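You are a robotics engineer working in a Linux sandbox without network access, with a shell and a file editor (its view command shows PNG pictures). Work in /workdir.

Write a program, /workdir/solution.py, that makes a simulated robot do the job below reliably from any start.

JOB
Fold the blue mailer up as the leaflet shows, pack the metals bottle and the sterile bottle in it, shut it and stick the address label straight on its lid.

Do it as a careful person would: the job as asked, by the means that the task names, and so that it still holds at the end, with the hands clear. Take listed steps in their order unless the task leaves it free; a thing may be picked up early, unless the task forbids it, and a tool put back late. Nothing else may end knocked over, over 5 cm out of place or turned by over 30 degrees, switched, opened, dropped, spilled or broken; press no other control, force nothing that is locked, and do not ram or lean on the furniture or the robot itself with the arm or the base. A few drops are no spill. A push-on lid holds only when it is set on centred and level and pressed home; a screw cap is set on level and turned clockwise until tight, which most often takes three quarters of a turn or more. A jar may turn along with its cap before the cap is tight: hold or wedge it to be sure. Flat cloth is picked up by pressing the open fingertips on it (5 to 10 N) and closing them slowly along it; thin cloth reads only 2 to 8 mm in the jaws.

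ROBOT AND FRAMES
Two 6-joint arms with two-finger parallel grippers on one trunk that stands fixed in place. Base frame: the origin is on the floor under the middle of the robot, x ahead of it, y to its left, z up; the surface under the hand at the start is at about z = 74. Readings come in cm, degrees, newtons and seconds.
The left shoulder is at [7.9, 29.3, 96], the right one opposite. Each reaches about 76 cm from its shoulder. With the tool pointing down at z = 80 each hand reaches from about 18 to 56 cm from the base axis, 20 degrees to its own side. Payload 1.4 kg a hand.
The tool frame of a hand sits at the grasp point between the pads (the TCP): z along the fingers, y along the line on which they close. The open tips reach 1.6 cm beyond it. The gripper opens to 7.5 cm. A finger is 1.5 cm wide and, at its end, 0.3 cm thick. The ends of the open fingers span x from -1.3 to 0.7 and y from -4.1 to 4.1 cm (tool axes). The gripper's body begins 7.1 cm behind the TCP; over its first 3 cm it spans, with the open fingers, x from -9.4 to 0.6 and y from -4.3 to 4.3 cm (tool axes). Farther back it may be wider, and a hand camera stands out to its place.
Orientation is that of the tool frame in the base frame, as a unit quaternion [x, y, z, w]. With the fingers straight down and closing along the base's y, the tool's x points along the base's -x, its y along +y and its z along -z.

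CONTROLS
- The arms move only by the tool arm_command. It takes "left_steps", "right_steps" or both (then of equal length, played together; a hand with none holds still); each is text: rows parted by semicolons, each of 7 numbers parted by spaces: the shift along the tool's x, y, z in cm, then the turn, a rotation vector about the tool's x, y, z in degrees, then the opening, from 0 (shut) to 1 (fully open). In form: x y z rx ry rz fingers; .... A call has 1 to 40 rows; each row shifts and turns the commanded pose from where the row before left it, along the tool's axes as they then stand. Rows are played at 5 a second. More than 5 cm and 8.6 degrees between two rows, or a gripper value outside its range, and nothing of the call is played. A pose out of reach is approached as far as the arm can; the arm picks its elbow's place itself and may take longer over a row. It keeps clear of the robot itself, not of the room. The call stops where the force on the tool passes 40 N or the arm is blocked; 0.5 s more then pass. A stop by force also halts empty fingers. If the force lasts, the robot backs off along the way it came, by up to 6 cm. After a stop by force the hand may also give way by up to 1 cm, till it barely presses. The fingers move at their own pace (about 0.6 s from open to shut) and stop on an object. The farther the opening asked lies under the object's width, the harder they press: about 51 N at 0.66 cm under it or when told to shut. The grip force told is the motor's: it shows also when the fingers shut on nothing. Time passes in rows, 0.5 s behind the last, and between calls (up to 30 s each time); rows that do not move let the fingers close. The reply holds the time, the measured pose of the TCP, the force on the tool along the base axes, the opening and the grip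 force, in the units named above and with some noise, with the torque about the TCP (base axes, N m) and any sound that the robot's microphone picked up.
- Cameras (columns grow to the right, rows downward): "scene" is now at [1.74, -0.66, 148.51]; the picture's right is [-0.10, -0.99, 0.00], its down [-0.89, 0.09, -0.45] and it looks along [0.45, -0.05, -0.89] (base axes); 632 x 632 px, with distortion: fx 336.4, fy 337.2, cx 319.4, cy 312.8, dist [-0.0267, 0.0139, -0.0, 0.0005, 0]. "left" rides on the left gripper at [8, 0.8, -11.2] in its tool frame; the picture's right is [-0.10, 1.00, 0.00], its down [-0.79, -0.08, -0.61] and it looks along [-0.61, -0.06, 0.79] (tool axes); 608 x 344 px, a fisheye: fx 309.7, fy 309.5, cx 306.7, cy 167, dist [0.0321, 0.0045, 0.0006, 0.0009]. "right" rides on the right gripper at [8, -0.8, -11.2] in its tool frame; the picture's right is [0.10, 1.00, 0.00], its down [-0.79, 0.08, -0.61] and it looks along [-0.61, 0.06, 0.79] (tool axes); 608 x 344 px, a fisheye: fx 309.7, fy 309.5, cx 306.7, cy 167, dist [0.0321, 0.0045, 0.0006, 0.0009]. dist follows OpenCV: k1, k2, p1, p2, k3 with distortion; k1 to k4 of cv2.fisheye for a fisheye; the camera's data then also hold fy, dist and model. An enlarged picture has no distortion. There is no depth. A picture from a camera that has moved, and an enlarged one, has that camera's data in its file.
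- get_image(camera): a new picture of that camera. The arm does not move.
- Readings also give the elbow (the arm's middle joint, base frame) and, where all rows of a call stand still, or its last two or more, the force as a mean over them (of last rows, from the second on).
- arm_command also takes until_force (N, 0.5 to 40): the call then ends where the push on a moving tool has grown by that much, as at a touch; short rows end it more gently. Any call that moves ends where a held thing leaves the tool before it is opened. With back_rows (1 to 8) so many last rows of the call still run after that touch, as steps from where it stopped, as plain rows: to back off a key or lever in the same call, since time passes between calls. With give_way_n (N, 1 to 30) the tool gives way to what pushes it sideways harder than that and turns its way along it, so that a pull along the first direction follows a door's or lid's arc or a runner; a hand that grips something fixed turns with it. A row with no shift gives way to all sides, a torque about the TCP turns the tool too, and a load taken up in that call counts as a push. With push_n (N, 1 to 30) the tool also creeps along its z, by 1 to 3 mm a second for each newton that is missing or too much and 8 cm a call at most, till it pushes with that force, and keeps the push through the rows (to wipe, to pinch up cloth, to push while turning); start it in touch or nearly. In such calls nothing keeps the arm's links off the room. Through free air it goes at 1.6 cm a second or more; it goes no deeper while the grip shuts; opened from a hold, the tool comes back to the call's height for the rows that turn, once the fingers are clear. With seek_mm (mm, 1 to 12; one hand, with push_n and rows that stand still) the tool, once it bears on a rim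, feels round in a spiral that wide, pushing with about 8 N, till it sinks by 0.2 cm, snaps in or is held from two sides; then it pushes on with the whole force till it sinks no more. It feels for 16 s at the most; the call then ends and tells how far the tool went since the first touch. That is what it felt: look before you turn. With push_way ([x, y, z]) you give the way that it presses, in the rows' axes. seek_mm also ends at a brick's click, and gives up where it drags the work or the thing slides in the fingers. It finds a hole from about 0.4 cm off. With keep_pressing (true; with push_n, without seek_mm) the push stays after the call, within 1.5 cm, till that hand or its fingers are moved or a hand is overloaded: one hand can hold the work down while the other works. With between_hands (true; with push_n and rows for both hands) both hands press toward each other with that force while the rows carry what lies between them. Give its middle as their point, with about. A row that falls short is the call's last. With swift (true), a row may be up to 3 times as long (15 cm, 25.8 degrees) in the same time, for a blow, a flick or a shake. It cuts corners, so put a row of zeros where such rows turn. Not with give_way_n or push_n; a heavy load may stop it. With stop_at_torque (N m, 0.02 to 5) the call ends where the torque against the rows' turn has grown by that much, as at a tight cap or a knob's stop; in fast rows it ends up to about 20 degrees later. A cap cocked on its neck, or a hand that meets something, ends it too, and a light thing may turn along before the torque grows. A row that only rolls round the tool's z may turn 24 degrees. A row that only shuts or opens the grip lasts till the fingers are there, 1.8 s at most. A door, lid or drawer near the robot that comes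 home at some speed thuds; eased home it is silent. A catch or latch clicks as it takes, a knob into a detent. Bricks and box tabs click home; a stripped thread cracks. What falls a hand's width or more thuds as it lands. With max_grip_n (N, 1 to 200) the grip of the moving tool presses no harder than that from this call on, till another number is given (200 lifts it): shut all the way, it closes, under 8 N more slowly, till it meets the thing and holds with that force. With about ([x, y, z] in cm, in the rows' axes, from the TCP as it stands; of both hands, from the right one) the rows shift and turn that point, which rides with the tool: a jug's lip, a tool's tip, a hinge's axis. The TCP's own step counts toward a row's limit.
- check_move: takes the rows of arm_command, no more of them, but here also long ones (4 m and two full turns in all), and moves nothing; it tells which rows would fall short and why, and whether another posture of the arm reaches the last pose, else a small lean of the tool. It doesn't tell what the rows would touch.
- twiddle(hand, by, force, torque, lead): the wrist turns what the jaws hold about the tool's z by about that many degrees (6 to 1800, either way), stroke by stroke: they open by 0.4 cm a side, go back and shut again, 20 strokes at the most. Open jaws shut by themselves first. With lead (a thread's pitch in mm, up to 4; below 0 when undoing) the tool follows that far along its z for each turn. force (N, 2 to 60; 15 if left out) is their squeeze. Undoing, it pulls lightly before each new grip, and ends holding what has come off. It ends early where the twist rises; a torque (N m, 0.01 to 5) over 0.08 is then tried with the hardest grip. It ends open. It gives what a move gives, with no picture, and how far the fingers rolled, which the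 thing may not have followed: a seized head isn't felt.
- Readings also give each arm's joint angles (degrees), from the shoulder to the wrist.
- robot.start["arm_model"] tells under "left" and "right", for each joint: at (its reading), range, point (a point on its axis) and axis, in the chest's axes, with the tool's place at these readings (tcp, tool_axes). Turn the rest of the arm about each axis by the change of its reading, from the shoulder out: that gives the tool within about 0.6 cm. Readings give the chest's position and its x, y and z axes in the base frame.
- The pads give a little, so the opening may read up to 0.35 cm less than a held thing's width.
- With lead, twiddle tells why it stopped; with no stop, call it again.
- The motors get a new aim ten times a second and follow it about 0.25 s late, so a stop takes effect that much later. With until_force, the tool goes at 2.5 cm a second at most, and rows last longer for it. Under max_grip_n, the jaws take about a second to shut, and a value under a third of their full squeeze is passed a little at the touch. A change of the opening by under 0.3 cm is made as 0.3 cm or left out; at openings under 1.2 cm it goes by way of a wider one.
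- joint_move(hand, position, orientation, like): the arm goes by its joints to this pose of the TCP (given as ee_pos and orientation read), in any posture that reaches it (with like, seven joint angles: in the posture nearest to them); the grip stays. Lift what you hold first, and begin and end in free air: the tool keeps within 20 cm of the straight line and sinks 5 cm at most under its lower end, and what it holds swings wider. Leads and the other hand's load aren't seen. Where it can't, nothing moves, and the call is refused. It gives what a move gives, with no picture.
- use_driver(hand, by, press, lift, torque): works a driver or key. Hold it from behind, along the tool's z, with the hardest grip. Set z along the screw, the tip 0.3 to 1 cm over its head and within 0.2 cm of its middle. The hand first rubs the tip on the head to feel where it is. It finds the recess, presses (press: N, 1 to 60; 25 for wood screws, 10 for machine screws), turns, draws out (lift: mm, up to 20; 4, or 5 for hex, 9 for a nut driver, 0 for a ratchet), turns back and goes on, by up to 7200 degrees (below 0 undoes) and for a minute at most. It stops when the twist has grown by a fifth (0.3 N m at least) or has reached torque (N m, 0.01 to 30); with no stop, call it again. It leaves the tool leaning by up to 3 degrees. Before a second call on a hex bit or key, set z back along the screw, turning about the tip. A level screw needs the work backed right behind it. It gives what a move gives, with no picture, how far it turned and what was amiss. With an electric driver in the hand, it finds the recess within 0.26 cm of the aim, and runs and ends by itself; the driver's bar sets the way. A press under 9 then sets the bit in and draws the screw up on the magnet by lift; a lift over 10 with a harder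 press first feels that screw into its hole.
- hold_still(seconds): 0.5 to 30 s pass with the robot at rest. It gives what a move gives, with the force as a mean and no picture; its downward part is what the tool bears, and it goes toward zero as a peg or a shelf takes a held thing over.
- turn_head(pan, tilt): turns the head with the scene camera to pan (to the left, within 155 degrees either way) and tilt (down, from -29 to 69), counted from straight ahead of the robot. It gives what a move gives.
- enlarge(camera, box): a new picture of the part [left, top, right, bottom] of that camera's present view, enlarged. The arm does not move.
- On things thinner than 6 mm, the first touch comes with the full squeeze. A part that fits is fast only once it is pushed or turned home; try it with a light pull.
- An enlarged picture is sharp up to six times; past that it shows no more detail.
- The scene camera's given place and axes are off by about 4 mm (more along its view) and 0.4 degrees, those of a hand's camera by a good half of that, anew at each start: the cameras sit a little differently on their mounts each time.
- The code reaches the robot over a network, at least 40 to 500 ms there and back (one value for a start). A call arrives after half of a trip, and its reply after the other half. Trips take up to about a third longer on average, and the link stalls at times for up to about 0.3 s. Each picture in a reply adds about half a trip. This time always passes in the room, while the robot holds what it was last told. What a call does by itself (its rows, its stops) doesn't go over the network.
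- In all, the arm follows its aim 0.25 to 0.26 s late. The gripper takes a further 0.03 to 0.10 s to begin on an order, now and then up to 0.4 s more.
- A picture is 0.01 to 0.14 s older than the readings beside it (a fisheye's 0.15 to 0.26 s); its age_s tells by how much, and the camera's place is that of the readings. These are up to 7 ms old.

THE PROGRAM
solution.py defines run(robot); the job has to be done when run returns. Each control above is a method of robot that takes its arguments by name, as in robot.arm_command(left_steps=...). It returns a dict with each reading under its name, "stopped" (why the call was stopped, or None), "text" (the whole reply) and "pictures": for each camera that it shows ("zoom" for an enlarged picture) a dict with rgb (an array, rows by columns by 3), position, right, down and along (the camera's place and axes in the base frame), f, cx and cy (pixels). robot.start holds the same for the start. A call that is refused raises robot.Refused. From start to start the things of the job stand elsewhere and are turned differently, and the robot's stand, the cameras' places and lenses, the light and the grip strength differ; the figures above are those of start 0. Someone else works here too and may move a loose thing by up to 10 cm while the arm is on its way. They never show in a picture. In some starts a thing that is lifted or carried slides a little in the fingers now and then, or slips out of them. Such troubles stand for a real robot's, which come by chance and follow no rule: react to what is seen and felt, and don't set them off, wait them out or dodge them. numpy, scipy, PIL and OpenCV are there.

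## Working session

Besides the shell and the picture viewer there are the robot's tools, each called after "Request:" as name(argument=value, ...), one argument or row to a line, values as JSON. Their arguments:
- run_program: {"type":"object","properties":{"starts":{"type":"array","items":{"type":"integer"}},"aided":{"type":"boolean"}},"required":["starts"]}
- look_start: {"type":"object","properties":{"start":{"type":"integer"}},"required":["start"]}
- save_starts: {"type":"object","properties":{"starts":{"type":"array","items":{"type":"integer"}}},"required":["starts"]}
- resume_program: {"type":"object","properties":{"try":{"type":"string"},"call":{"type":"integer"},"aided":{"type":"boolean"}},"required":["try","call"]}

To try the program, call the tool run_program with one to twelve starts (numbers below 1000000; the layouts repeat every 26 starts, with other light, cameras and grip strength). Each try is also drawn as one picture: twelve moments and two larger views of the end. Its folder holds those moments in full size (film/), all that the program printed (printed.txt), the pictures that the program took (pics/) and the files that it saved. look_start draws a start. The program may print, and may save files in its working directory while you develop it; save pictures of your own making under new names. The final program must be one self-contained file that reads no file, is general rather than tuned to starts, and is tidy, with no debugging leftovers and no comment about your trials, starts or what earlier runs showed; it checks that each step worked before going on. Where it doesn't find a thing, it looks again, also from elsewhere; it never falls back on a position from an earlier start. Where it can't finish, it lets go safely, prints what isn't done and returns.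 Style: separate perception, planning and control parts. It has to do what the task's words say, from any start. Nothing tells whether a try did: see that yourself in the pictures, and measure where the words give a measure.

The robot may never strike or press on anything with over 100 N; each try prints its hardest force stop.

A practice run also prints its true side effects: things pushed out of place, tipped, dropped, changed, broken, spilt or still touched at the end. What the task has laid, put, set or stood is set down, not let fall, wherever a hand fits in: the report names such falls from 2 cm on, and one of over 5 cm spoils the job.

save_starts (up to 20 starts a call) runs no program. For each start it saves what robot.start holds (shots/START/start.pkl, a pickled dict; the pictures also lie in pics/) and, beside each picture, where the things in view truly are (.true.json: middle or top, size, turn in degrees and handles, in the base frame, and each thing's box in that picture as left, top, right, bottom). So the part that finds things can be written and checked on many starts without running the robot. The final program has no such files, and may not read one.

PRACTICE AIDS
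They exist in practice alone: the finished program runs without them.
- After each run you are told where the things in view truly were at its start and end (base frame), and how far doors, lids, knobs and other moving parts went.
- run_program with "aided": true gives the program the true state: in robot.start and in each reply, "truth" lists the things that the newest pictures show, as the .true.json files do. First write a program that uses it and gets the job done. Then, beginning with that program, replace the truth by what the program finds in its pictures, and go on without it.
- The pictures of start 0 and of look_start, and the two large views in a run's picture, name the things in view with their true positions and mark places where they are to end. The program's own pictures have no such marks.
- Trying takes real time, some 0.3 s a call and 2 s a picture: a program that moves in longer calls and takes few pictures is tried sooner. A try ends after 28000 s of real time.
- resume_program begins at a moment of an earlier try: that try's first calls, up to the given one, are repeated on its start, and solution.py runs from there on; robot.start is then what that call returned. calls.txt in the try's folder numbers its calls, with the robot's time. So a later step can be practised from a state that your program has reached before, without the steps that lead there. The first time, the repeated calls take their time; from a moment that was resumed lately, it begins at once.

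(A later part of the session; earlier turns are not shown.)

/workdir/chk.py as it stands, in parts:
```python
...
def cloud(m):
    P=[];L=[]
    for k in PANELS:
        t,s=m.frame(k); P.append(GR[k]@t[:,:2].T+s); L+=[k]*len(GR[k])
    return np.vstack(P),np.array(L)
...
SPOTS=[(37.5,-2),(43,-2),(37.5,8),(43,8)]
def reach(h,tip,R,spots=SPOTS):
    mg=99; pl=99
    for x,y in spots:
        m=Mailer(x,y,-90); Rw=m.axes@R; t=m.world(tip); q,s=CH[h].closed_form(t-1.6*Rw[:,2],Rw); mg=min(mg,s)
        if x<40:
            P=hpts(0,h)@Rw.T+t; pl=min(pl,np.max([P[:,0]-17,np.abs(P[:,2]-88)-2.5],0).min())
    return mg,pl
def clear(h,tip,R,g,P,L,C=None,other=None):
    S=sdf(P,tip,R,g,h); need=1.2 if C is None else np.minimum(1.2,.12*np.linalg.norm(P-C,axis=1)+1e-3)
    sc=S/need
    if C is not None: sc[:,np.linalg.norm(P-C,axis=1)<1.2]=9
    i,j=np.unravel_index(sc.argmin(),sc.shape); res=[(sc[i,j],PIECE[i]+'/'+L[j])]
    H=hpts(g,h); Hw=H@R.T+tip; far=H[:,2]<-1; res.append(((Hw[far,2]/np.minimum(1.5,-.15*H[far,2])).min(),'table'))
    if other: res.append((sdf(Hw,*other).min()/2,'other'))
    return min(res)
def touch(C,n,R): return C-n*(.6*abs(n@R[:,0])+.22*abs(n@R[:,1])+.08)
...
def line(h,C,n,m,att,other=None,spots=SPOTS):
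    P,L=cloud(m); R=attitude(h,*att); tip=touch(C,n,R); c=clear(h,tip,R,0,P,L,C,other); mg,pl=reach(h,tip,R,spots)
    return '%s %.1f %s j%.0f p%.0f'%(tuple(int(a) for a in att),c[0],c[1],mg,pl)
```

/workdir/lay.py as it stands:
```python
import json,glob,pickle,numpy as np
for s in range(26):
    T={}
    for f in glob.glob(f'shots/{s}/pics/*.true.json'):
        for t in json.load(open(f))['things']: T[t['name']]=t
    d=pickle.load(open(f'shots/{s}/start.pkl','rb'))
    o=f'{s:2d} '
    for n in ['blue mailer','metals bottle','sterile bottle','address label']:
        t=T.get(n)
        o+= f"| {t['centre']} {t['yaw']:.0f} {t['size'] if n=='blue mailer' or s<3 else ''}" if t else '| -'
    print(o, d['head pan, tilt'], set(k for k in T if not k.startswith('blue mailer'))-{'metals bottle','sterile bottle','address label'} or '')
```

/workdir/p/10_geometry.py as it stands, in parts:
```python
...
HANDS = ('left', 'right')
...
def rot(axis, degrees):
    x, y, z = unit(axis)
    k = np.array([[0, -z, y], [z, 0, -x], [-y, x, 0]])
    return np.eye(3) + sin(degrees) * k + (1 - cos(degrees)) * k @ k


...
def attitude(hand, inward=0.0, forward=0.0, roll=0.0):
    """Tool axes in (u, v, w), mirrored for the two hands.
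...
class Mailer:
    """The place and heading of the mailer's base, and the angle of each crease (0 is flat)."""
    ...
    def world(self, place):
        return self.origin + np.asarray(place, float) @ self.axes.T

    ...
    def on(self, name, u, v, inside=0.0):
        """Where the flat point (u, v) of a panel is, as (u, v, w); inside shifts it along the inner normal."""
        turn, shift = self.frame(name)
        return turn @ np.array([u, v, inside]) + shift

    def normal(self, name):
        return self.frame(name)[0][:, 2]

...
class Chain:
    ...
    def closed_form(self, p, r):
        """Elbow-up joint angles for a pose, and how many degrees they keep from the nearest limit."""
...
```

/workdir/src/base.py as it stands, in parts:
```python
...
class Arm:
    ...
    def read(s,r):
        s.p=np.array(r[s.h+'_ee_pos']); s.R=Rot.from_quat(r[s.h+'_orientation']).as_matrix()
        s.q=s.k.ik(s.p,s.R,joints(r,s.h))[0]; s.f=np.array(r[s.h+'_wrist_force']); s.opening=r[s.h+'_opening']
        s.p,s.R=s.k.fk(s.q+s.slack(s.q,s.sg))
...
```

```bash
cd /workdir && cat src/base.py && cat src/vis.py
```

```text
import numpy as np, cv2, time, pickle
from scipy.spatial.transform import Rotation as Rot
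np.set_printoptions(precision=2,suppress=True,linewidth=160)
def unit(v):
    v=np.asarray(v,float); return v/np.linalg.norm(v)
def rot(axis,deg): return Rot.from_rotvec(unit(axis)*np.radians(deg)).as_matrix()
def frame(z,y):
    z=unit(z); y=np.asarray(y,float); y=unit(y-z*(y@z)); return np.column_stack([np.cross(y,z),y,z])
def rotvec(R): return np.degrees(Rot.from_matrix(R).as_rotvec())
DOWN=frame([0,0,-1],[0,1,0])
X,Y,Z=np.eye(3)
class Bot:
    def __init__(s,robot):
        s.r=robot; s.last=robot.start; s.truth={}; s.log=[]
        s.cmd={h:s.meas(h) for h in('left','right')}
        s.op={h:min(1,robot.start[h+'_opening']/7.5) for h in('left','right')}
        s.note(robot.start)
    def note(s,r):
        if 'left_ee_pos' in r: s.last=r; s.log.append(({k:v for k,v in r.items() if k not in('pictures','text')},dict(s.cmd)))
        for t in r.get('truth',[]): t['t']=s.last['time']; s.truth[t['name'].replace('blue mailer ','')]=t
        return r
    def meas(s,h): return np.array(s.last[h+'_ee_pos']),Rot.from_quat(s.last[h+'_orientation']).as_matrix()
    def force(s,h): return np.array(s.last[h+'_wrist_force'])
    def path(s,h,targets,speed,turn,n=None):
        p,R=s.cmd[h]; o=s.op[h]; out=[]
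        for t in targets:
            q,Q=np.asarray(t[0],float),t[1]; o2=t[2] if len(t)>2 and t[2] is not None else o
            rv=rotvec(R.T@Q)
            k=n or max(1,int(np.ceil(max(np.linalg.norm(q-p)/speed,np.linalg.norm(rv)/turn)-1e-6)))
            for i in range(1,k+1): out.append((p+(q-p)*i/k,R@Rot.from_rotvec(np.radians(rv)*i/k).as_matrix(),o+(o2-o)*i/k))
            p,R,o=q,Q,o2
        return out
    def play(s,paths,**kw):
        n=max(len(v) for v in paths.values()); c0=dict(s.cmd)
        for h,v in paths.items(): paths[h]=v+[v[-1]]*(n-len(v))
        for a in range(0,n,40):
            args={}
            for h,v in paths.items():
                p,R=s.cmd[h]; rows=[]
                for q,Q,o in v[a:a+40]:
                    rows.append(' '.join('%.4f'%x for x in [*(R.T@(q-p)),*rotvec(R.T@Q),min(1,max(0,o))])); p,R=q,Q
                args[h+'_steps']=';'.join(rows); s.cmd[h]=(p,R); s.op[h]=o
            r=s.note(s.r.arm_command(**args,**kw))
            if r['stopped']:
                import re
                k=int(re.search(r'row (\d+)',r['stopped']).group(1))-1 if re.search(r'row (\d+)',r['stopped']) else 0
                if 'as much as was asked' not in r['stopped']: print('STOP',r['stopped'])
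                for h,v in paths.items():
                    pa=(v[a+k-1] if a+k>0 else c0[h]); pb=v[a+k]; d=pb[0]-pa[0]; m=s.meas(h)
                    if 'lies on the row' in r['stopped']:
                        s.cmd[h]=(pb[0]+unit(d)*((m[0]-pb[0])@unit(d)) if np.linalg.norm(d)>1e-6 else pb[0],pb[1])
                    else: s.cmd[h]=m
                break
        return r
    def go(s,speed=3.,turn=8.,n=None,kw={},**hands):
        return s.play({h:s.path(h,t if isinstance(t,list) else [t],speed,turn,n) for h,t in hands.items()},**kw)
    def show(s,tag='',hands=('left','right')):
        for h in hands:
            p,R=s.meas(h); q,Q=s.cmd[h]
            print(tag,'t=%.1f'%s.last['time'],h[0],p,'err',p-q,rotvec(R@Q.T).round(1),'F',s.force(h),'op',s.last[h+'_opening'])
    def angles(s,tag=''):
        ab=lambda k:''.join(w[0] for w in k.split()).upper()
        m=s.truth.get('blue mailer')
        print(tag,'t=%.1f'%s.last['time'],m['centre'],m['yaw'],m['tilt'],' '.join('%s=%.0f%s'%(ab(k),t['now'],'' if t['t']==s.last['time'] else '?') for k,t in sorted(s.truth.items()) if 'now' in t and abs(t['now'])>.6))
    def zoom(s,p,half=8.,cam=None):
        c=s.scene; d=np.asarray(p,float)-c['position']; z=d@c['along']
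        u=c['cx']+c['f']*(d@c['right'])/z; v=c['cy']+c['f']*(d@c['down'])/z; w=half*c['f']/z
        return s.note(s.r.enlarge(camera='scene',box=[int(u-w),int(v-w),int(u-w)+int(2*w),int(v-w)+int(2*w)]))['pictures']['zoom']
    def head(s,pan=0,tilt=62):
        s.note(s.r.turn_head(pan=pan,tilt=tilt)); s.scene=s.note(s.r.get_image(camera='scene'))['pictures']['scene']
    def pic(s,cam): return s.note(s.r.get_image(camera=cam))['pictures'][cam]
    def mframe(s):
        m=s.truth['blue mailer']; return np.array([*m['centre'][:2],74.]),rot(Z,m['yaw'])
    def save(s): pickle.dump(s.log,open('log.pkl','wb'))
    def tip(s,h):
        p,R=s.meas(h); return p+1.6*R[:,2]
    def settle(s,h,target,n=3,tol=.08,gain=.9):
        for i in range(n):
            p,R=s.meas(h); e=target[0]-p
            if np.linalg.norm(e)<tol: break
            q,Q=s.cmd[h]; s.go(n=2,**{h:(q+gain*e,Q)})
    def shift(s,h,d,speed=1.,**kw):
        p,R=s.cmd[h]; return s.go(speed=speed,kw=kw,**{h:(p+np.asarray(d,float),R)})
def at(tip,R,o=None): return (np.asarray(tip,float)-1.6*R[:,2],R,o)
class Kin:
    """Forward and inverse kinematics of one arm from the start's arm model."""
    def __init__(s,start,h):
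        m=start['arm_model'][h]; k=[0,1,3,4,5,6]
        C=np.array(start['chest axes']).T; c=np.array(start['chest position'])
        s.q0=np.array(m['at'])[k]; s.lim=np.array(m['range'])[k]
        s.pt=np.array(m['point'])[k]@C.T+c; s.ax=np.array([unit(C@a) for a in np.array(m['axis'])[k]])
        s.p0=C@np.array(m['tcp'])+c; s.R0=Rot.from_matrix(C@np.array(m['tool_axes']).T).as_matrix()
        s.K=np.array([np.cross(np.eye(3),a) for a in s.ax]); s.K2=s.K@s.K
    def chain(s,q):
        a=np.radians(np.asarray(q)-s.q0); R=np.eye(3); t=np.zeros(3); P=[];A=[];T=[]
        for i in range(6):
            P.append(R@s.pt[i]+t); A.append(R@s.ax[i])
            Q=np.eye(3)+np.sin(a[i])*s.K[i]+(1-np.cos(a[i]))*s.K2[i]
            t=t+R@(s.pt[i]-Q@s.pt[i]); R=R@Q; T.append((R,t))
        return R@s.p0+t,R@s.R0,np.array(P),np.array(A),T
    def fk(s,q): return s.chain(q)[:2]
    def jac(s,q):
        p,R,P,A,_=s.chain(q); return p,R,np.vstack([np.cross(A,p-P).T,A.T])
    def ik(s,p,R,q,it=40):
        q=np.array(q,float); w=np.array([1,1,1,15,15,15.])
        for i in range(it):
            a,B,J=s.jac(q); e=np.r_[p-a,Rot.from_matrix(R@B.T).as_rotvec()]*w
            if np.abs(e).max()<2e-3: break
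            J=J*w[:,None]; d=np.degrees(np.linalg.solve(J.T@J+.05*np.eye(6),J.T@e))
            q=np.clip(q+d*min(1,25/np.abs(d).max()),s.lim[:,0],s.lim[:,1])
        return q,np.linalg.norm(e)
def joints(r,h): return np.array(r[h+'_joint angles'])[[0,1,3,4,5,6]]
KP=np.array([80,80,80,10,10,10.])
class Arm:
    def __init__(s,start,h):
        s.h=h; s.k=Kin(start,h); s.y=np.zeros(24); s.sg=np.zeros(6); s.read(start); s.qc=s.q.copy(); s.goal=s.q.copy(); s.F=np.zeros(3)
        s.up=np.array([.48,1.4,.7,.8,.82,.85]); s.dn=-np.array([.38,1.4,1.,.8,.85,.85]); s.sg=np.zeros(6)
        s.op=min(1,start[h+'_opening']/7.5); s.pose=s.k.fk(s.q)
    def read(s,r):
        s.p=np.array(r[s.h+'_ee_pos']); s.R=Rot.from_quat(r[s.h+'_orientation']).as_matrix()
        s.q=s.k.ik(s.p,s.R,joints(r,s.h))[0]; s.f=np.array(r[s.h+'_wrist_force']); s.opening=r[s.h+'_opening']
        s.p,s.R=s.k.fk(s.q+s.slack(s.q,s.sg))
    def slack(s,q,sg): return true_q(s.y,q,gravity(s.k,q),sg)-q
    def calibrate(s,y):
        s.y=np.array(y); s.p,s.R=s.pose=s.k.fk(s.q+s.slack(s.q,s.sg))
    @property
    def tip(s): return s.p+1.6*s.R[:,2]
    def plan(s,way):
        """way: list of (p,R,o,F) a row -> commanded joints a row"""
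        out=[]; warned=0; q=s.goal.copy(); qh=s.q.copy(); sg=s.sg.copy(); s.moved=np.zeros(6)
        for p,R,o,F in way:
            sl=s.slack(q,sg*.5); q,e=s.k.ik(p,R,q+sl); q=q-sl
            if e>.3 and not warned: warned=1; print('UNREACH',s.h,p,round(e,2),q.round(0))
            d=q-qh; m=np.abs(d)>.06; new=np.where(m,np.sign(d),sg); s.moved=np.where(new==sg,s.moved,0)+np.where(m,np.abs(d),0); sg=new; qh=np.where(m,q,qh)
            qc=q+np.where(sg>0,s.up,np.where(sg<0,s.dn,0))-.5*s.y[12:18]*sg
            if np.any(F):
                P,Q,J=s.k.jac(q); Jt=J[:3]+np.cross(J[3:].T,1.6*Q[:,2]).T
                qc=qc+np.degrees(Jt.T@F/100/KP)
            out.append((np.clip(qc,s.k.lim[:,0]+.3,s.k.lim[:,1]-.3),o))
        s.goal=q; s.sg=sg; s.pose=(way[-1][0],way[-1][1]); s.F=way[-1][3]
        return out
    def learn(s,q0):
        e=s.qc-s.q; ok=(s.moved>.5)&(np.abs(s.q-q0)>.3)
        s.up=np.where(ok&(s.sg>0),s.up+.6*np.clip(e-s.up,-.6,.6),s.up); s.dn=np.where(ok&(s.sg<0),s.dn+.6*np.clip(e-s.dn,-.6,.6),s.dn)
class Bot2(Bot):
    def __init__(s,robot):
        s.a={h:Arm(robot.start,h) for h in('left','right')}
        Bot.__init__(s,robot)
    def note(s,r):
        if 'left_ee_pos' in r:
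            for a in s.a.values(): a.read(r)
        return Bot.note(s,r)
    def way(s,h,targets,speed,turn,n,ease=True):
        a=s.a[h]; p,R=a.pose; o=a.op; F=a.F; out=[]
        for t in targets:
            q,Q=np.asarray(t[0],float),t[1]; o2=t[2] if len(t)>2 and t[2] is not None else o
            F2=np.asarray(t[3],float) if len(t)>3 else np.zeros(3)
            rv=rotvec(R.T@Q); ta,tb=p+1.6*R[:,2],q+1.6*Q[:,2]
            k=n or max(1,int(np.ceil(max(np.linalg.norm(q-p)/speed,np.linalg.norm(rv)/turn,np.linalg.norm(F2-F)/4)-1e-6)))
            for i in range(1,k+1):
                Ri=R@Rot.from_rotvec(np.radians(rv)*i/k).as_matrix()
                out.append((ta+(tb-ta)*i/k-1.6*Ri[:,2],Ri,o+(o2-o)*i/k,F+(F2-F)*i/k))
            p,R,o,F=q,Q,o2,F2
        if ease and len(out)>1:
            A,B=out[-2],out[-1]; rv=Rot.from_matrix(A[1].T@B[1]).as_rotvec()
            big=max(np.linalg.norm(B[0]-A[0])/.35,np.degrees(np.linalg.norm(rv))/1.)
            fr=[.5,.8,.93,1] if big>3 else [.6,.88,1] if big>1.5 else [1]
            out[-1:]=[(A[0]+(B[0]-A[0])*t,A[1]@Rot.from_rotvec(rv*t).as_matrix(),B[2],B[3]) for t in fr]
        return out
    def go(s,speed=2.,turn=5.,n=None,kw={},free=False,**hands):
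        paths={}; q0={h:s.a[h].q.copy() for h in hands}
        for h,t in hands.items():
            a=s.a[h]; pl=a.plan(s.way(h,t if isinstance(t,list) else [t],speed,turn,n))
            paths[h]=[(*a.k.fk(q),o) for q,o in pl]; a.qc=pl[-1][0]; a.op=pl[-1][1]
        n=max(len(v) for v in paths.values()); paths={h:v+[v[-1]]*(n-len(v)) for h,v in paths.items()}; out={h:[] for h in paths}
        for i in range(n):
            prev={h:(paths[h][i-1] if i else s.cmd[h]) for h in paths}
            k=max(int(np.ceil(max(np.linalg.norm(paths[h][i][0]-prev[h][0])/4.8,np.linalg.norm(rotvec(prev[h][1].T@paths[h][i][1]))/8.3,1))) for h in paths)
            for h in paths:
                A,B=prev[h],paths[h][i]; rv=Rot.from_matrix(A[1].T@B[1]).as_rotvec()
                out[h]+=[(A[0]+(B[0]-A[0])*j/k,A[1]@Rot.from_rotvec(rv*j/k).as_matrix(),B[2]) for j in range(1,k+1)]
        r=s.play(out,**kw)
        if free:
            for h in hands: s.a[h].learn(q0[h])
        return r
    def fix(s,*hs,tol=.1):
        for i in range(3):
            t={h:(*s.a[h].pose,None,s.a[h].F) for h in hs if np.linalg.norm(s.a[h].p-s.a[h].pose[0])>tol}
            if not t: break
            s.go(n=2,free=True,**t)
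    def err(s,h):
        a=s.a[h]; return '%s err %s %s'%(h[0],a.p-a.pose[0],(a.q-a.goal).round(1))
def at(tip,R,o=None,F=(0,0,0)): return (np.asarray(tip,float)-1.6*R[:,2],R,o,np.asarray(F,float))
CAL={(20, 'right'): [0.684, -1.044, 1.87, -2.294, 1.164, 2.187, 0.0, 0.113, 0.203, -0.052, 1.178, 0.0, -0.14, -0.091, -0.015, -0.035, -0.046, -0.075, 0.41, 0.222, -0.028, -0.168, -0.443, -0.038], (20, 'left'): [-1.347, 2.25, -3.169, 5.103, 0.668, 0.339, 0.0, -0.113, 0.13, 0.786, -0.522, 0.0, -0.295, -0.111, 0.028, -0.115, -0.048, -0.213, -0.129, 0.091, 0.028, 0.034, 0.096, -0.035], (13, 'right'): [-0.743, -1.089, 3.473, -3.486, -2.152, 3.605, -0.0, 0.204, 0.337, 0.169, 1.775, 0.0, -0.09, -0.064, -0.041, -0.047, 0.091, -0.113, 0.152, -0.017, -0.424, -0.098, 0.079, 0.023], (13, 'left'): [-0.316, 0.544, 0.2, -0.013, 1.227, 2.325, -0.0, 0.099, 0.213, 0.677, 0.327, 0.0, -0.163, -0.102, -0.017, -0.045, 0.003, -0.081, -0.127, -0.007, 0.167, -0.045, -0.494, -0.018]}
from scipy.optimize import least_squares
from scipy.ndimage import map_coordinates
class Cam:
    def __init__(s,d):
        s.rgb=d['rgb']; s.p=np.array(d['position'],float)
        s.R=Rot.from_matrix(np.column_stack([d['right'],d['down'],d['along']])).as_matrix()
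        s.f=d['f']; s.fy=d.get('fy',d['f']); s.c=np.array([d['cx'],d['cy']]); s.dist=d.get('dist'); s.model=d.get('model')
    def project(s,P,pose=None):
        p,R=pose or (s.p,s.R); d=(np.asarray(P,float)-p)@R; z=d[...,2:]; xy=d[...,:2]
        if s.model=='fisheye':
            r=np.linalg.norm(xy,axis=-1,keepdims=True)+1e-9; t=np.arctan2(r,z); k=s.dist
            n=xy/r*t*(1+k[0]*t**2+k[1]*t**4+k[2]*t**6+k[3]*t**8)
        else:
            n=xy/np.maximum(z,1e-3)
            if s.model:
                k=s.dist; r2=np.minimum((n**2).sum(-1,keepdims=True),4); x,y=n[...,:1],n[...,1:]
                n=n*(1+k[0]*r2+k[1]*r2**2+k[4]*r2**3)+np.concatenate([2*k[2]*x*y+k[3]*(r2+2*x*x),k[2]*(r2+2*y*y)+2*k[3]*x*y],-1)
        return n*[s.f,s.fy]+s.c
half=[(1.1,-10.3),(9.4,-10.3),(9.4,-10.15),(11.8,-10.05),(14.3,-8.6),(14.3,-5.9),(13.9,-5.45),(14.65,-5.4),(14.65,-5.1),(19.97,-4.8),(19.97,4.8),(14.65,5.1),(14.65,5.4),(13.9,5.45),(14.3,5.9),(14.3,8.6),(11.8,10.05),(9.4,10.15),(8.8,10.4),(10,10.85),(11.5,12.4),(12.95,14.9),(12.95,18.7),(8.8,20.2),(8.8,20.7),(8.35,20.7),(8.35,22.9),(8.15,23.8),(7.7,24.5),(7.0,24.95),(6.1,25.1)]
OUTLINE=np.array(half+[(-u,v) for u,v in half[::-1]]+[(-.75,-9.5),(0,-9.2),(.75,-9.5)])
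def samples(poly,step=.5,minlen=1.):
    P=[];N=[]
    for a,b in zip(poly,np.roll(poly,-1,0)):
        l=np.linalg.norm(b-a)
        if l<minlen: continue
        k=max(1,int(l/step)); t=(b-a)/l
        for i in range(k): P.append(a+(b-a)*(i+.5)/k); N.append([t[1],-t[0]])
    return np.c_[P,np.full(len(P),.1)],np.c_[N,np.zeros(len(N))]
def blueness(rgb,blur=1.):
    f=cv2.GaussianBlur(rgb.astype(np.float32),(0,0),blur); return (f[...,2]-f[...,0])/(f[...,2]+f[...,0]+12)
def edge_hits(cam,img,lum,P,N,pose,reach):
    a=cam.project(P,pose); n=cam.project(P+.05*N,pose)-a
    t=cam.project(P+.05*np.cross(Z,N),pose)-a; t/=np.linalg.norm(t,axis=1,keepdims=True); m=np.c_[t[:,1],-t[:,0]]; m*=np.sign((m*n).sum(1))[:,None]
    k=np.arange(-reach-3,reach+3.01,.5); xy=a[:,None]+m[:,None]*k[None,:,None]
    v=map_coordinates(img,[xy[...,1],xy[...,0]],order=1,cval=np.nan); L=map_coordinates(lum,[xy[...,1],xy[...,0]],order=1,cval=np.nan)
    g=np.nan_to_num(v[:,4:-8]-v[:,8:-4]); i=g.argmax(1); r=np.arange(len(a)); i=np.clip(i,1,g.shape[1]-2)
    den=g[r,i-1]-2*g[r,i]+g[r,i+1]; sub=np.clip(np.where(den<-1e-6,.5*(g[r,i-1]-g[r,i+1])/np.minimum(den,-1e-6),0),-1,1)
    ok=(g[r,i]>.08)&(L[r,i+12]>L[r,i]*1.0)&(v[r,i]>.22)
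    return a+m*(k[i+6]+sub*.5)[:,None],m,ok
MASS=[(1,1.4),(2,1.0),(3,.45),(4,.4),(5,.7)]
def gravity(k,q):
    p,R,P,A,T=k.chain(q); C=[(P[1]+P[2])/2,(P[2]+P[3])/2,P[4],P[5],p+R@np.array([-4,0,-9.])]
    g=np.zeros(6)
    for (i,m),c in zip(MASS,C): g[:i+1]+=np.cross((c-P[:i+1])/100,-Z*9.81*m).dot(np.eye(3)).__mul__(A[:i+1]).sum(1)
    return g
G0=np.array([0,11.,5.4,.5,0,0])
PRIOR=np.r_[np.zeros(6),0,.1,.15,.4,.4,0,-.15,-.08,-.03,-.05,-.03,-.08,np.zeros(6)]
SIGMA=np.r_[1,1.5,2.5,3,2,2.5,1e-3,.05,.08,.4,.4,1e-3,[.05]*6,[.2]*3,[.25]*3]
def true_q(y,q,g,sg): return q+y[:6]+y[6:12]*(g-G0)+y[12:18]*sg
def cam_pose(k,y,q,g,sg,mount):
    p,R=k.fk(true_q(y,q,g,sg)); return p+R@(mount[0]+y[18:21]),R@Rot.from_rotvec(np.radians(y[21:24])).as_matrix()@mount[1]
```

```bash
cd /workdir && cat exp/e13.py && cat chk.py && cat t7.py && cat b.sh sheet.py
```

```text
def run(robot):
    b=Bot2(robot); b.head(0,62)
    for h in b.a: b.a[h].calibrate(CAL[20,h])
    b.go(left=at([35,25,90],DOWN,0),right=at([35,-12,88],DOWN,1),free=True)
    def A(*ks): return [b.truth.get(k,{}).get('now') for k in ks]
    S=('right outer wall','right wall top','right inner wall'); a=b.a['right']
    for N,g in [(16,7),(16,10),(20,7)]:
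        b.pic('right'); c,M=b.mframe(); W=lambda u,v,w:c+M@np.array([u,v,w]); U,V=M[:,0],M[:,1]; L=lambda p:M.T@(p-c)
        def T(ui,psi,op,w=.17,F=0,fu=0,o=None):
            R=rot(V,-psi)@frame(-Z,-U); return at(W(ui,0,w)-R[:,1]*op/2,R,op/7.5 if o is None else o,-F*Z-fu*U)
        op=7.0; ui=19.2-op
        b.go(right=T(21-op,-5,op,4),free=True,kw=dict(max_grip_n=200)); b.go(right=T(21-op,-5,op,1.5),free=True)
        b.go(right=[T(21-op,-5,op,.6),T(21-op,-5,op,.6,2.5)],speed=.3)
        b.go(right=[T(21-op,-5,op,.6,2.5,2),T(ui,-5,op,.6,2.5,2)],speed=.25); s='N%d g%.1f %s'%(N,g,L(a.tip))
        b.go(right=T(ui,-2,op,F=N),n=6); a.op=0
        b.go(right=T(ui,-2,op,F=N,o=0),n=6,kw=dict(max_grip_n=g)); b.note(robot.enlarge(camera='right',box=[200,60,420,200]))
        s+=' op%.2f g%.1f'%(a.opening,b.last['right_finger_force'])
        for psi,k in((4,0),(12,0),(22,.2),(32,.4)):
            b.go(right=T(ui,psi,op-k,F=N,o=0),n=8); s+=' | %s op%.2f g%.1f'%(A(*S),a.opening,b.last['right_finger_force'])
            if a.opening<3: break
        b.note(robot.enlarge(camera='right',box=[200,60,420,200])); a.op=1
        b.go(right=[T(ui,psi,op,F=2,o=1),T(ui,10,7.4,6)]); print(s,A(*S))
        if A(*S)[2]>10: break
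    b.pic('right'); c,M=b.mframe();U,V=M[:,0],M[:,1]
    RL=frame(-Z+0.7*U,-U)
    b.go(left=at(W(-6,0,4),RL,0),right=at(W(23,0,6),rot(V,45)@frame(-Z,-U),0),free=True,kw=dict(max_grip_n=200))
    b.go(left=[at(W(-6,0,.1),RL,0),at(W(-6,0,.1),RL,0,-15*Z)],right=at(W(22,0,.5),rot(V,50)@frame(-Z,-U),0),speed=.5)
    b.go(right=at(W(18.5,0,.3),rot(V,50)@frame(-Z,-U),0),speed=.4); b.zoom(W(5,0,0),25); print(A(*S))
    def P(a,r,th):
        a=np.radians(a); return at(W(9.58+r*np.cos(a)+.3*np.sin(a),0,r*np.sin(a)-.3*np.cos(a)),rot(V,th)@frame(-Z,-U),0)
    b.go(right=[P(15,8,55),P(25,6,60),P(35,4.3,60)],speed=.5); last=35
    for top in (90,120,150,175):
        b.go(right=[P(a,4.3,max(10,min(60,120-a))) for a in range(last,top+1,5)],speed=.6); s='%d held %s F%s %s'%(top,A(*S),b.force('right'),a.p-a.pose[0])
        last=int(.65*(top-18)/5)*5-25
        b.go(right=[P(a,4.3,max(10,min(60,120-a))) for a in range(top,last-1,-5)],speed=1); print(s,'free',A(*S),b.force('right'))
    b.note(robot.hold_still(seconds=30)); print(A(*S)); b.zoom(W(5,0,0),18)
    b.go(right=[P(50,14,20),P(90,14,0),P(150,14,0),P(150,4.3,-10)]); last=150
    for low in (75,60,30):
        b.go(right=[P(a+8,4.3,-10 if a>60 else 10) for a in range(last,low-1,-5)],speed=.6); s='%d held %s'%(low,A(*S))
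        b.go(right=[P(a+8,4.3,-10 if a>60 else 10) for a in range(low,126,5)],speed=1); last=125; print(s,'free',A(*S))
    b.angles()
exec(open('p/10_geometry.py').read())
import pickle
np.set_printoptions(precision=1,suppress=True,linewidth=170)
ST=pickle.load(open('shots/20/start.pkl','rb')); CH={h:Chain(ST,h) for h in HANDS}
def grid(poly,step=.55):
    p=np.array(poly,'f'); lo,hi=p.min(0),p.max(0); G=[(u,v) for u in np.arange(lo[0]+.2,hi[0],step*1.5) for v in np.arange(lo[1]+.2,hi[1],step*1.5) if cv2.pointPolygonTest(p,(float(u),float(v)),False)>0]
    for a,b in zip(p,np.roll(p,-1,0)):
        k=int(np.linalg.norm(b-a)/.35)+1; G+=[a+(b-a)*i/k for i in range(k)]
    return np.array(G)
GR={k:grid(v[3]) for k,v in PANELS.items()}
def cloud(m):
    P=[];L=[]
    for k in PANELS:
        t,s=m.frame(k); P.append(GR[k]@t[:,:2].T+s); L+=[k]*len(GR[k])
    return np.vstack(P),np.array(L)
def seg(P,a,b,r):
    a=np.array(a,float);b=np.array(b,float); t=np.clip((P-a)@(b-a)/((b-a)@(b-a)),0,1); return np.linalg.norm(P-a-t[:,None]*(b-a),axis=1)-r
def sdf(P,tip,R,g,h):
    Q=(P-tip)@R; x,y,d=Q[:,0],np.abs(Q[:,1]),-Q[:,2]; t=np.maximum(.22+.177*d,.75+.387*(d-3))
    f=np.max([x-.6,(-.6-.93*d-x)*.73,-9.4-x,g/2-y,(y-g/2-t)*.95,-d,d-8.7],0)
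    b=np.max([x-.6,-9.4-x,y-4.5,8.7-d,d-12],0)
    s=SIDE[h]
    return np.array([f,b,seg(Q,(-4.4,0,-14),(-4.4,0,-19),3.6),np.minimum(np.linalg.norm(Q-[8,-.8*s,-12.8],axis=1)-2.1,seg(Q,(-1,0,-16),(8,-.8*s,-12.8),.8))])
PIECE=['finger','body','motor','cam','arm']
def hpts(g,h):
    P=[(x,s*(g/2+t),-d) for d in (0,1.5,3,5,7,8.7) for x in np.linspace(.6,max(-9.4,-.6-.93*d),2+int(d/2)) for s in(-1,1) for t in (0,max(.22+.177*d,.75+.387*(d-3)))]
    P+=[(x,y,-d) for d in(8.7,12) for x in(-9.4,-6,-3,.6) for y in(-4.5,0,4.5)]
    P+=[(-4.4+3.6*cos(a),3.6*sin(a),-d) for a in range(0,360,45) for d in(14,17,20)]
    P+=[np.array([8,-.8*SIDE[h],-12.8])+2.1*np.array(v) for v in list(np.eye(3))+list(-np.eye(3))+[np.array(v)/3**.5 for v in itertools.product((-1,1),repeat=3)]]
    return np.array(P,float)
SPOTS=[(37.5,-2),(43,-2),(37.5,8),(43,8)]
def reach(h,tip,R,spots=SPOTS):
    mg=99; pl=99
    for x,y in spots:
        m=Mailer(x,y,-90); Rw=m.axes@R; t=m.world(tip); q,s=CH[h].closed_form(t-1.6*Rw[:,2],Rw); mg=min(mg,s)
        if x<40:
            P=hpts(0,h)@Rw.T+t; pl=min(pl,np.max([P[:,0]-17,np.abs(P[:,2]-88)-2.5],0).min())
    return mg,pl
def clear(h,tip,R,g,P,L,C=None,other=None):
    S=sdf(P,tip,R,g,h); need=1.2 if C is None else np.minimum(1.2,.12*np.linalg.norm(P-C,axis=1)+1e-3)
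    sc=S/need
    if C is not None: sc[:,np.linalg.norm(P-C,axis=1)<1.2]=9
    i,j=np.unravel_index(sc.argmin(),sc.shape); res=[(sc[i,j],PIECE[i]+'/'+L[j])]
    H=hpts(g,h); Hw=H@R.T+tip; far=H[:,2]<-1; res.append(((Hw[far,2]/np.minimum(1.5,-.15*H[far,2])).min(),'table'))
    if other: res.append((sdf(Hw,*other).min()/2,'other'))
    return min(res)
def touch(C,n,R): return C-n*(.6*abs(n@R[:,0])+.22*abs(n@R[:,1])+.08)
def search(h,C,n,m,other=None,top=4,spots=SPOTS,near=None):
    P,L=cloud(m); k=np.linalg.norm(P-C,axis=1)<22; P,L=P[k],L[k]; out=[]
    for i in range(0,81,10):
      for f in range(-50,61,10):
        for r in range(-120,151,15):
            R=attitude(h,i,f,r); tip=touch(C,n,R)
            if CH[h].closed_form(Mailer(43,8*SIDE[h]*(h=='right')-2*(h=='left'),-90).world(tip-1.6*R[:,2]),rot(Z,-90)@R)[1]<4: continue
            c=clear(h,tip,R,0,P,L,C,other)
            if c[0]<-.5: continue
            mg,pl=reach(h,tip,R,spots); out.append((min(c[0],mg/8,pl/1.5,1.3)-(0 if near is None else .004*np.linalg.norm(rotvec_of(R.T@attitude(h,*near)))),(i,f,r),c,mg,pl))
    out.sort(key=lambda o:-o[0]); return out[:top]
def line(h,C,n,m,att,other=None,spots=SPOTS):
    P,L=cloud(m); R=attitude(h,*att); tip=touch(C,n,R); c=clear(h,tip,R,0,P,L,C,other); mg,pl=reach(h,tip,R,spots)
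    return '%s %.1f %s j%.0f p%.0f'%(tuple(int(a) for a in att),c[0],c[1],mg,pl)
exec(open('chk.py').read())
rng=np.random.default_rng(0)
for h in HANDS:
    c=CH[h]; e=0
    for i in range(200):
        q=c.limits[:,0]+(c.limits[:,1]-c.limits[:,0])*rng.uniform(.2,.8,6); q[1]=rng.uniform(0,70); q[2]=rng.uniform(30,110); q[3]=rng.uniform(-40,80); p,r=c.pose(q)
        d=np.abs(c.closed_form(p,r)[0]-q).max(); e=max(e,d if d<30 else 0)
    print(h,e)
F=lambda r:' | '.join('%s %.1f %s j%.0f p%.0f'%(o[1],o[2][0],o[2][1],o[3],o[4]) for o in r)
base={'front':90,'back':90,'lid':0,'right inner':20,'left inner':20,'right wing':25}
pin=(np.array([-5,-1,.16]),attitude('left',30,0,90),5,'left')
for ear,sv in(('right back ear',1),('right front ear',-1)):
    for a in(0,45,90,135,170):
        m=Mailer(40,0,-90,base|{ear:a}); C=m.on(ear,13.2,sv*6.7); n=m.normal(ear)
        print(ear,a,F(search('right',C,n,m,pin,3,near=(45,10,0))))
#!/bin/bash
cat src/base.py src/vis.py "$@" > solution.py; python3 -m py_compile solution.py; date
import sys,glob,cv2,numpy as np
# sheet.py [run|-] pattern cols width [from to]
run=sys.argv[1]
run=sorted(glob.glob('runs/*'))[-1] if run=='-' else sorted(glob.glob(f'runs/{run}*'))[0]
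pat=sys.argv[2]; cols=int(sys.argv[3]); w=int(sys.argv[4])
fs=[f for f in sorted(glob.glob(run+'/pics/*.png')) if any(p in f.split('/')[-1] for p in pat.split(','))] if pat!='film' else sorted(glob.glob(run+'/film/*.png'))
if len(sys.argv)>5: fs=fs[int(sys.argv[5]):(int(sys.argv[6]) if len(sys.argv)>6 else None)]
ims=[]
for f in fs:
    im=cv2.imread(f); im=cv2.resize(im,(w,int(im.shape[0]*w/im.shape[1])),interpolation=cv2.INTER_AREA)
    im=(255*(im/255.)**0.7).astype(np.uint8)
    cv2.putText(im,f.split('/')[-1][:-4],(3,16),0,0.5,(0,255,255),1); ims.append(im)
rows=[]
for i in range(0,len(ims),cols):
    r=ims[i:i+cols]; h=max(x.shape[0] for x in r)
    r=[np.pad(x,((0,h-x.shape[0]),(0,0),(0,0))) for x in r]+[np.zeros((h,w,3),np.uint8)]*(cols-len(r)); rows.append(np.hstack(r))
cv2.imwrite('v/s.png',np.vstack(rows)); print(run,len(fs))
```

```bash
cd /workdir && ls v pics start0/pics runs | head -80; python3 lay.py | head -40; ls runs/023*/ ; head -c 1500 runs/023*/calls.txt
```

```text
pics:

runs:
003_start0
004_start19
005_start20
006_start20
007_start20
008_start20
009_start20
010_start20
011_start20
012_start20
012_start3
013_start13
013_start20
014_start13
014_start20
015_start20
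016_start20
017_start20
018_start20
019_start20
020_start12
021_start20
022_start20
023_start20

start0/pics:
000_left.json
000_left.png
000_right.json
000_right.png
000_scene.json
000_scene.png

v:
a.png
a13.png
a20.png
b.png
m0.png
m1.png
m2.png
s.png
 0 | [49.7, -5.7, 74.1] 129 [19.1, 10.6, 0.2]| [36.6, 24.2, 75.7] 110 [3.4, 7.1, 3.4]| [46.5, 24.4, 75.7] -51 [3.4, 7.1, 3.4]| [41.4, -35.8, 81.5] -98 [5.6, 8.0, 0.0] [-5.9, 63.0] 
 1 | [45.6, -7.4, 74.1] -111 [19.1, 10.6, 0.2]| [53.3, 21.8, 75.7] -35 [3.4, 7.1, 3.4]| [62.7, 16.3, 75.7] -4 [3.4, 7.1, 3.4]| [58.2, -35.3, 81.5] -103 [5.6, 8.0, 0.0] [1.6, 46.4] 
 2 | [39.0, -13.9, 74.1] -94 [19.1, 10.6, 0.2]| [41.4, 19.5, 75.7] -75 [3.4, 7.1, 3.4]| [54.9, 20.7, 75.7] -139 [3.4, 7.1, 3.4]| [55.4, -36.9, 81.5] -125 [5.6, 8.0, 0.0] [-8.7, 58.5] 
 3 | [46.2, -5.0, 74.1] 95 [19.1, 10.6, 0.2]| [33.2, 21.1, 75.7] -41 | [43.4, 32.2, 75.7] 148 | [32.9, -32.7, 81.5] -109  [-2.4, 62.5] {'label feeder'}
 4 | [49.1, -1.5, 74.1] -63 [19.1, 10.6, 0.2]| [40.4, 31.6, 75.7] -50 | [60.6, 31.9, 75.7] -68 | [36.5, -35.7, 81.5] -75  [-3.9, 59.1] {'label feeder'}
 5 | [44.2, -9.9, 74.1] 21 [19.1, 10.6, 0.2]| [63.3, 6.9, 75.7] 6 | [50.4, 18.4, 75.7] 141 | [41.7, -38.7, 81.5] -121  [-7.3, 62.8] {'label feeder'}
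 6 | [39.0, 12.2, 74.1] -99 [19.1, 10.6, 0.2]| [44.2, 32.5, 75.9] -60 | [55.3, 30.4, 75.7] -34 | [45.3, -30.7, 81.5] -58  [-7.0, 54.8] 
 7 | [38.0, 18.2, 74.1] -117 [19.1, 10.6, 0.2]| [38.1, 41.3, 75.7] 1 | [58.5, 34.8, 75.7] -59 | [61.0, -19.4, 81.5] -125  [9.9, 59.4] 
 8 | [42.3, -6.0, 74.1] -69 [19.1, 10.6, 0.2]| [66.5, 29.2, 75.7] -113 | [61.8, 19.5, 75.7] -172 | [49.8, -34.0, 81.5] -73  [-7.7, 58.9] 
 9 | [49.9, -2.5, 74.1] 109 [19.1, 10.6, 0.2]| [53.2, 35.5, 75.7] 3 | [48.8, 25.1, 75.7] -111 | [48.9, -29.6, 81.5] -120  [0.8, 66.4] 
10 | [45.6, 2.5, 74.1] -151 [19.1, 10.6, 0.2]| [55.8, 28.7, 75.7] 78 | [41.6, 26.9, 75.7] -163 | [57.6, -40.4, 81.5] -97  [-3.3, 55.3] 
11 | [49.0, 23.0, 74.1] -150 [19.1, 10.6, 0.2]| [44.3, 42.3, 75.7] -173 | [62.5, 44.5, 75.7] 169 | [52.5, -17.0, 81.5] -126  [12.5, 54.5] 
12 | [33.8, -8.6, 74.1] -50 [19.1, 10.6, 0.2]| [47.0, 21.2, 75.7] -152 | [37.1, 40.9, 75.7] 29 | [38.4, -35.5, 81.5] -71  [0.8, 64.9] 
13 | [38.0, -8.0, 74.1] -113 [19.1, 10.6, 0.2]| [52.8, 17.8, 75.7] 162 | [41.1, 19.8, 75.7] 123 | [41.7, -36.9, 81.5] -80  [-13.5, 61.2] {'label feeder'}
14 | [41.8, -8.9, 74.1] -119 [19.1, 10.6, 0.2]| [45.3, 20.7, 75.7] 153 | [31.6, 18.5, 75.7] -93 | [38.8, -32.6, 81.5] -119  [0.4, 53.0] {'label feeder'}
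15 | [38.2, 12.6, 74.1] -179 [19.1, 10.6, 0.2]| [36.5, 38.9, 75.7] 75 | [27.1, 31.6, 75.7] -173 | [51.7, -21.2, 81.5] -101  [10.0, 61.9] 
16 | [37.0, 10.7, 74.1] -104 [19.1, 10.6, 0.2]| [41.9, 41.1, 75.7] 14 | [57.3, 33.1, 75.7] 84 | [54.8, -23.9, 81.5] -58  [11.5, 59.4] 
17 | [35.8, -3.4, 74.1] -99 [19.1, 10.6, 0.2]| [50.4, 17.6, 75.7] -4 | [26.7, 30.0, 75.7] -86 | [35.3, -45.5, 81.5] -128  [-13.5, 66.2] 
18 | [45.5, 16.4, 74.1] 164 [19.1, 10.6, 0.2]| [37.2, 39.9, 75.7] -112 | [47.7, 41.7, 75.7] -139 | [57.0, -27.8, 81.5] -70  [5.3, 58.3] 
19 | [36.7, 1.2, 74.1] -90 [19.1, 10.6, 0.2]| [43.4, 26.0, 75.7] -17 | [49.5, 14.9, 75.8] -167 | [53.0, -33.1, 81.5] -94  [0.7, 65.3] 
20 | [37.1, 5.7, 74.1] -92 [19.1, 10.6, 0.2]| [34.9, 36.2, 75.7] 122 | [55.1, 32.0, 75.7] -4 | [40.3, -43.4, 81.5] -75  [-5.5, 58.2] 
21 | [44.4, -6.4, 74.1] -120 [19.1, 10.6, 0.2]| [52.7, 25.0, 75.7] 52 | [58.2, 11.1, 75.8] -153 | [59.7, -35.7, 81.5] -54  [-4.2, 58.9] 
22 | [42.8, 7.7, 74.1] -20 [19.1, 10.6, 0.2]| [45.0, 44.8, 75.7] -160 | [55.1, 44.4, 75.7] 169 | [48.0, -22.9, 81.5] -72  [6.2, 67.1] {'label feeder'}
23 | [42.5, 2.5, 74.1] 126 [19.1, 10.6, 0.2]| [55.7, 30.7, 75.7] -27 | [55.0, 40.7, 75.7] 83 | [49.4, -34.5, 81.5] -73  [0.7, 59.9] 
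24 | [50.1, 5.5, 74.1] -130 [19.1, 10.6, 0.2]| [49.1, 29.3, 75.7] 84 | [57.2, 40.4, 75.7] -76 | [63.7, -25.1, 81.5] -96  [5.9, 57.0] 
25 | [42.2, 1.9, 74.1] -36 [19.1, 10.6, 0.2]| [38.3, 40.2, 75.7] -14 | [50.0, 31.6, 75.7] 79 | [46.5, -23.9, 81.5] -123  [6.3, 63.6] {'label feeder'}
calls.txt
film
film.png
pics
printed.txt
solution.py
1 1.3 s turn_head
2 1.6 s get_image
3 4.7 s arm_command
4 5.0 s get_image
5 7.9 s arm_command
6 9.7 s arm_command
7 11.4 s arm_command
8 14.0 s arm_command
9 16.1 s arm_command
10 18.1 s arm_command
11 18.5 s enlarge
12 21.1 s arm_command
13 23.6 s arm_command
14 26.6 s arm_command
15 29.0 s arm_command
16 29.4 s enlarge
17 32.9 s arm_command
18 33.2 s get_image
19 35.5 s arm_command
20 37.4 s arm_command
21 39.1 s arm_command
22 41.8 s arm_command
23 43.8 s arm_command
24 45.9 s arm_command
25 46.2 s enlarge
26 48.9 s arm_command
27 51.5 s arm_command
28 54.0 s arm_command
29 56.5 s arm_command
30 56.8 s enlarge
31 60.2 s arm_command
32 60.6 s get_image
33 64.6 s arm_command
34 67.9 s arm_command
35 70.5 s arm_command
36 71.0 s enlarge
37 74.6 s arm_command
38 78.5 s arm_command
39 82.4 s arm_command
40 87.5 s arm_command
41 91.8 s arm_command
42 97.2 s arm_command
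43 102.5 s arm_command
44 108.2 s arm_command
45 113.9 s arm_command
46 144.7 s hold_still
47 145.1 s enlarge
48 151.6 s arm_command
49 155.8 s arm_command
50 158.9 s arm_command
51 163.7 s arm_command
52 168.2 s arm_command
53 173.7 s arm_command
54 179.3 s arm_command
```

View /workdir/start0/pics/000_scene.png

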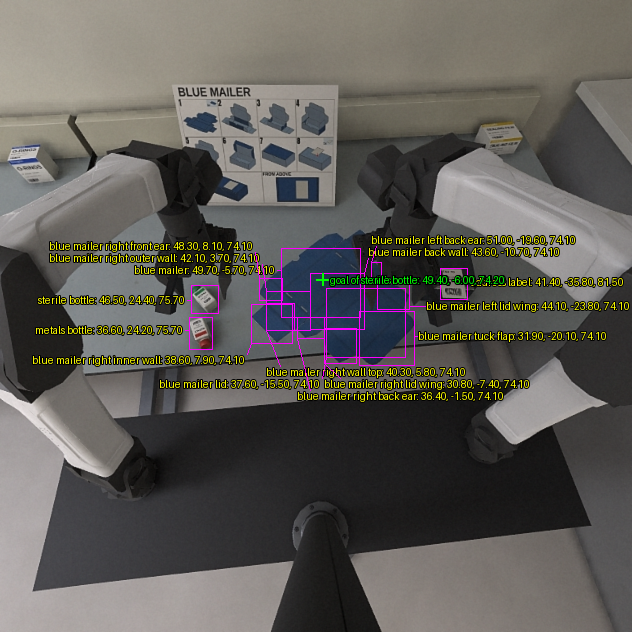

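```bash
cd /workdir && cat >> chk.py <<'EOF'
ATT=[(i,f,r) for i in range(-10,81,10) for f in range(-40,61,10) for r in range(-120,151,15)]
_R={h:np.array([attitude(h,*a) for a in ATT]) for h in HANDS}
def scores(h,C,n,m,other=None,spots=SPOTS,g=0,tipf=None,skip=()):
    P,L=cloud(m); k=(np.linalg.norm(P-C,axis=1)<22)&~np.isin(L,skip); P,L=P[k],L[k]; S=np.full(len(ATT),-9.)
    for j,R in enumerate(_R[h]):
        tip=touch(C,n,R) if tipf is None else tipf(R)
        if CH[h].closed_form(Mailer(43,8*(h=='right')-2*(h=='left'),-90).world(tip-1.6*R[:,2]),rot(Z,-90)@R)[1]<3: continue
        c=clear(h,tip,R,g,P,L,C,other)
        if c[0]<0: S[j]=c[0]-.1; continue
        mg,pl=reach(h,tip,R,spots); S[j]=min(c[0],mg/8,pl/1.5,1.3)
    return S
def dp(h,states,other=None,spots=SPOTS,w=.012,show=True):
    S=[scores(h,C,n,m,other,spots) for C,n,m in states]; R=_R[h].reshape(-1,9)
    D=np.degrees(np.arccos(np.clip((R@R.T-1)/2,-1,1))).astype('f'); D=w*D+(D/45)**4
    cost=[3*np.maximum(0,1.1-s)**1.5 for s in S]; acc=cost[0]; back=[]
    for c in cost[1:]:
        T=acc[:,None]+D; back.append(T.argmin(0)); acc=T.min(0)+c
    j=acc.argmin(); path=[j]
    for b in back[::-1]: j=b[j]; path.append(j)
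    path=path[::-1]
    return [line(h,*st,ATT[j],other,spots) for st,j in zip(states,path)]
EOF
cat > t7.py <<'EOF'
exec(open('chk.py').read())
print(CH['right'].limits.T)
base={'front':90,'back':90,'lid':0,'right inner':20,'left inner':20,'right wing':25}
pin=(np.array([-5,-1,.16]),attitude('left',30,0,90),5,'left')
for ear,sv in(('right back ear',1),('right front ear',-1)):
    st=[]
    for a in(0,35,70,105,140,170):
        m=Mailer(40,0,-90,base|{ear:a}|({'right back ear':90} if sv<0 else {})); st.append((m.on(ear,13.0,sv*6.9),m.normal(ear),m))
    print(ear,*dp('right',st,pin),sep='\n  ')
EOF
time python3 t7.py
```

```text
[[-148.  -88.    2.  -88.    2. -118.]
 [ 173.  118.  175.   88.  178.  118.]]
right back ear
  (40, -10, 15) 1.2 finger/right back ear j13 p18
  (40, 10, 0) 1.5 finger/right back ear j49 p13
  (40, 30, -15) 1.2 body/right wing j38 p8
  (20, 50, -15) 1.0 table j23 p7
  (10, 50, -15) 0.9 body/right wing j30 p7
  (0, 50, 0) 0.6 body/right wing j42 p8
right front ear
  (10, 30, -75) 0.9 finger/right front ear j5 p3
  (20, 20, -75) 2.1 finger/right front ear j12 p7
  (20, 10, -75) 1.8 finger/right front ear j12 p11
  (20, 10, -75) 1.2 body/right wing j9 p12
  (30, 0, -75) 0.9 body/right wing j8 p13
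  (30, -10, -75) 0.6 finger/right front ear j6 p13
real	0m26.936s
user	0m26.475s
sys	0m0.313s
```

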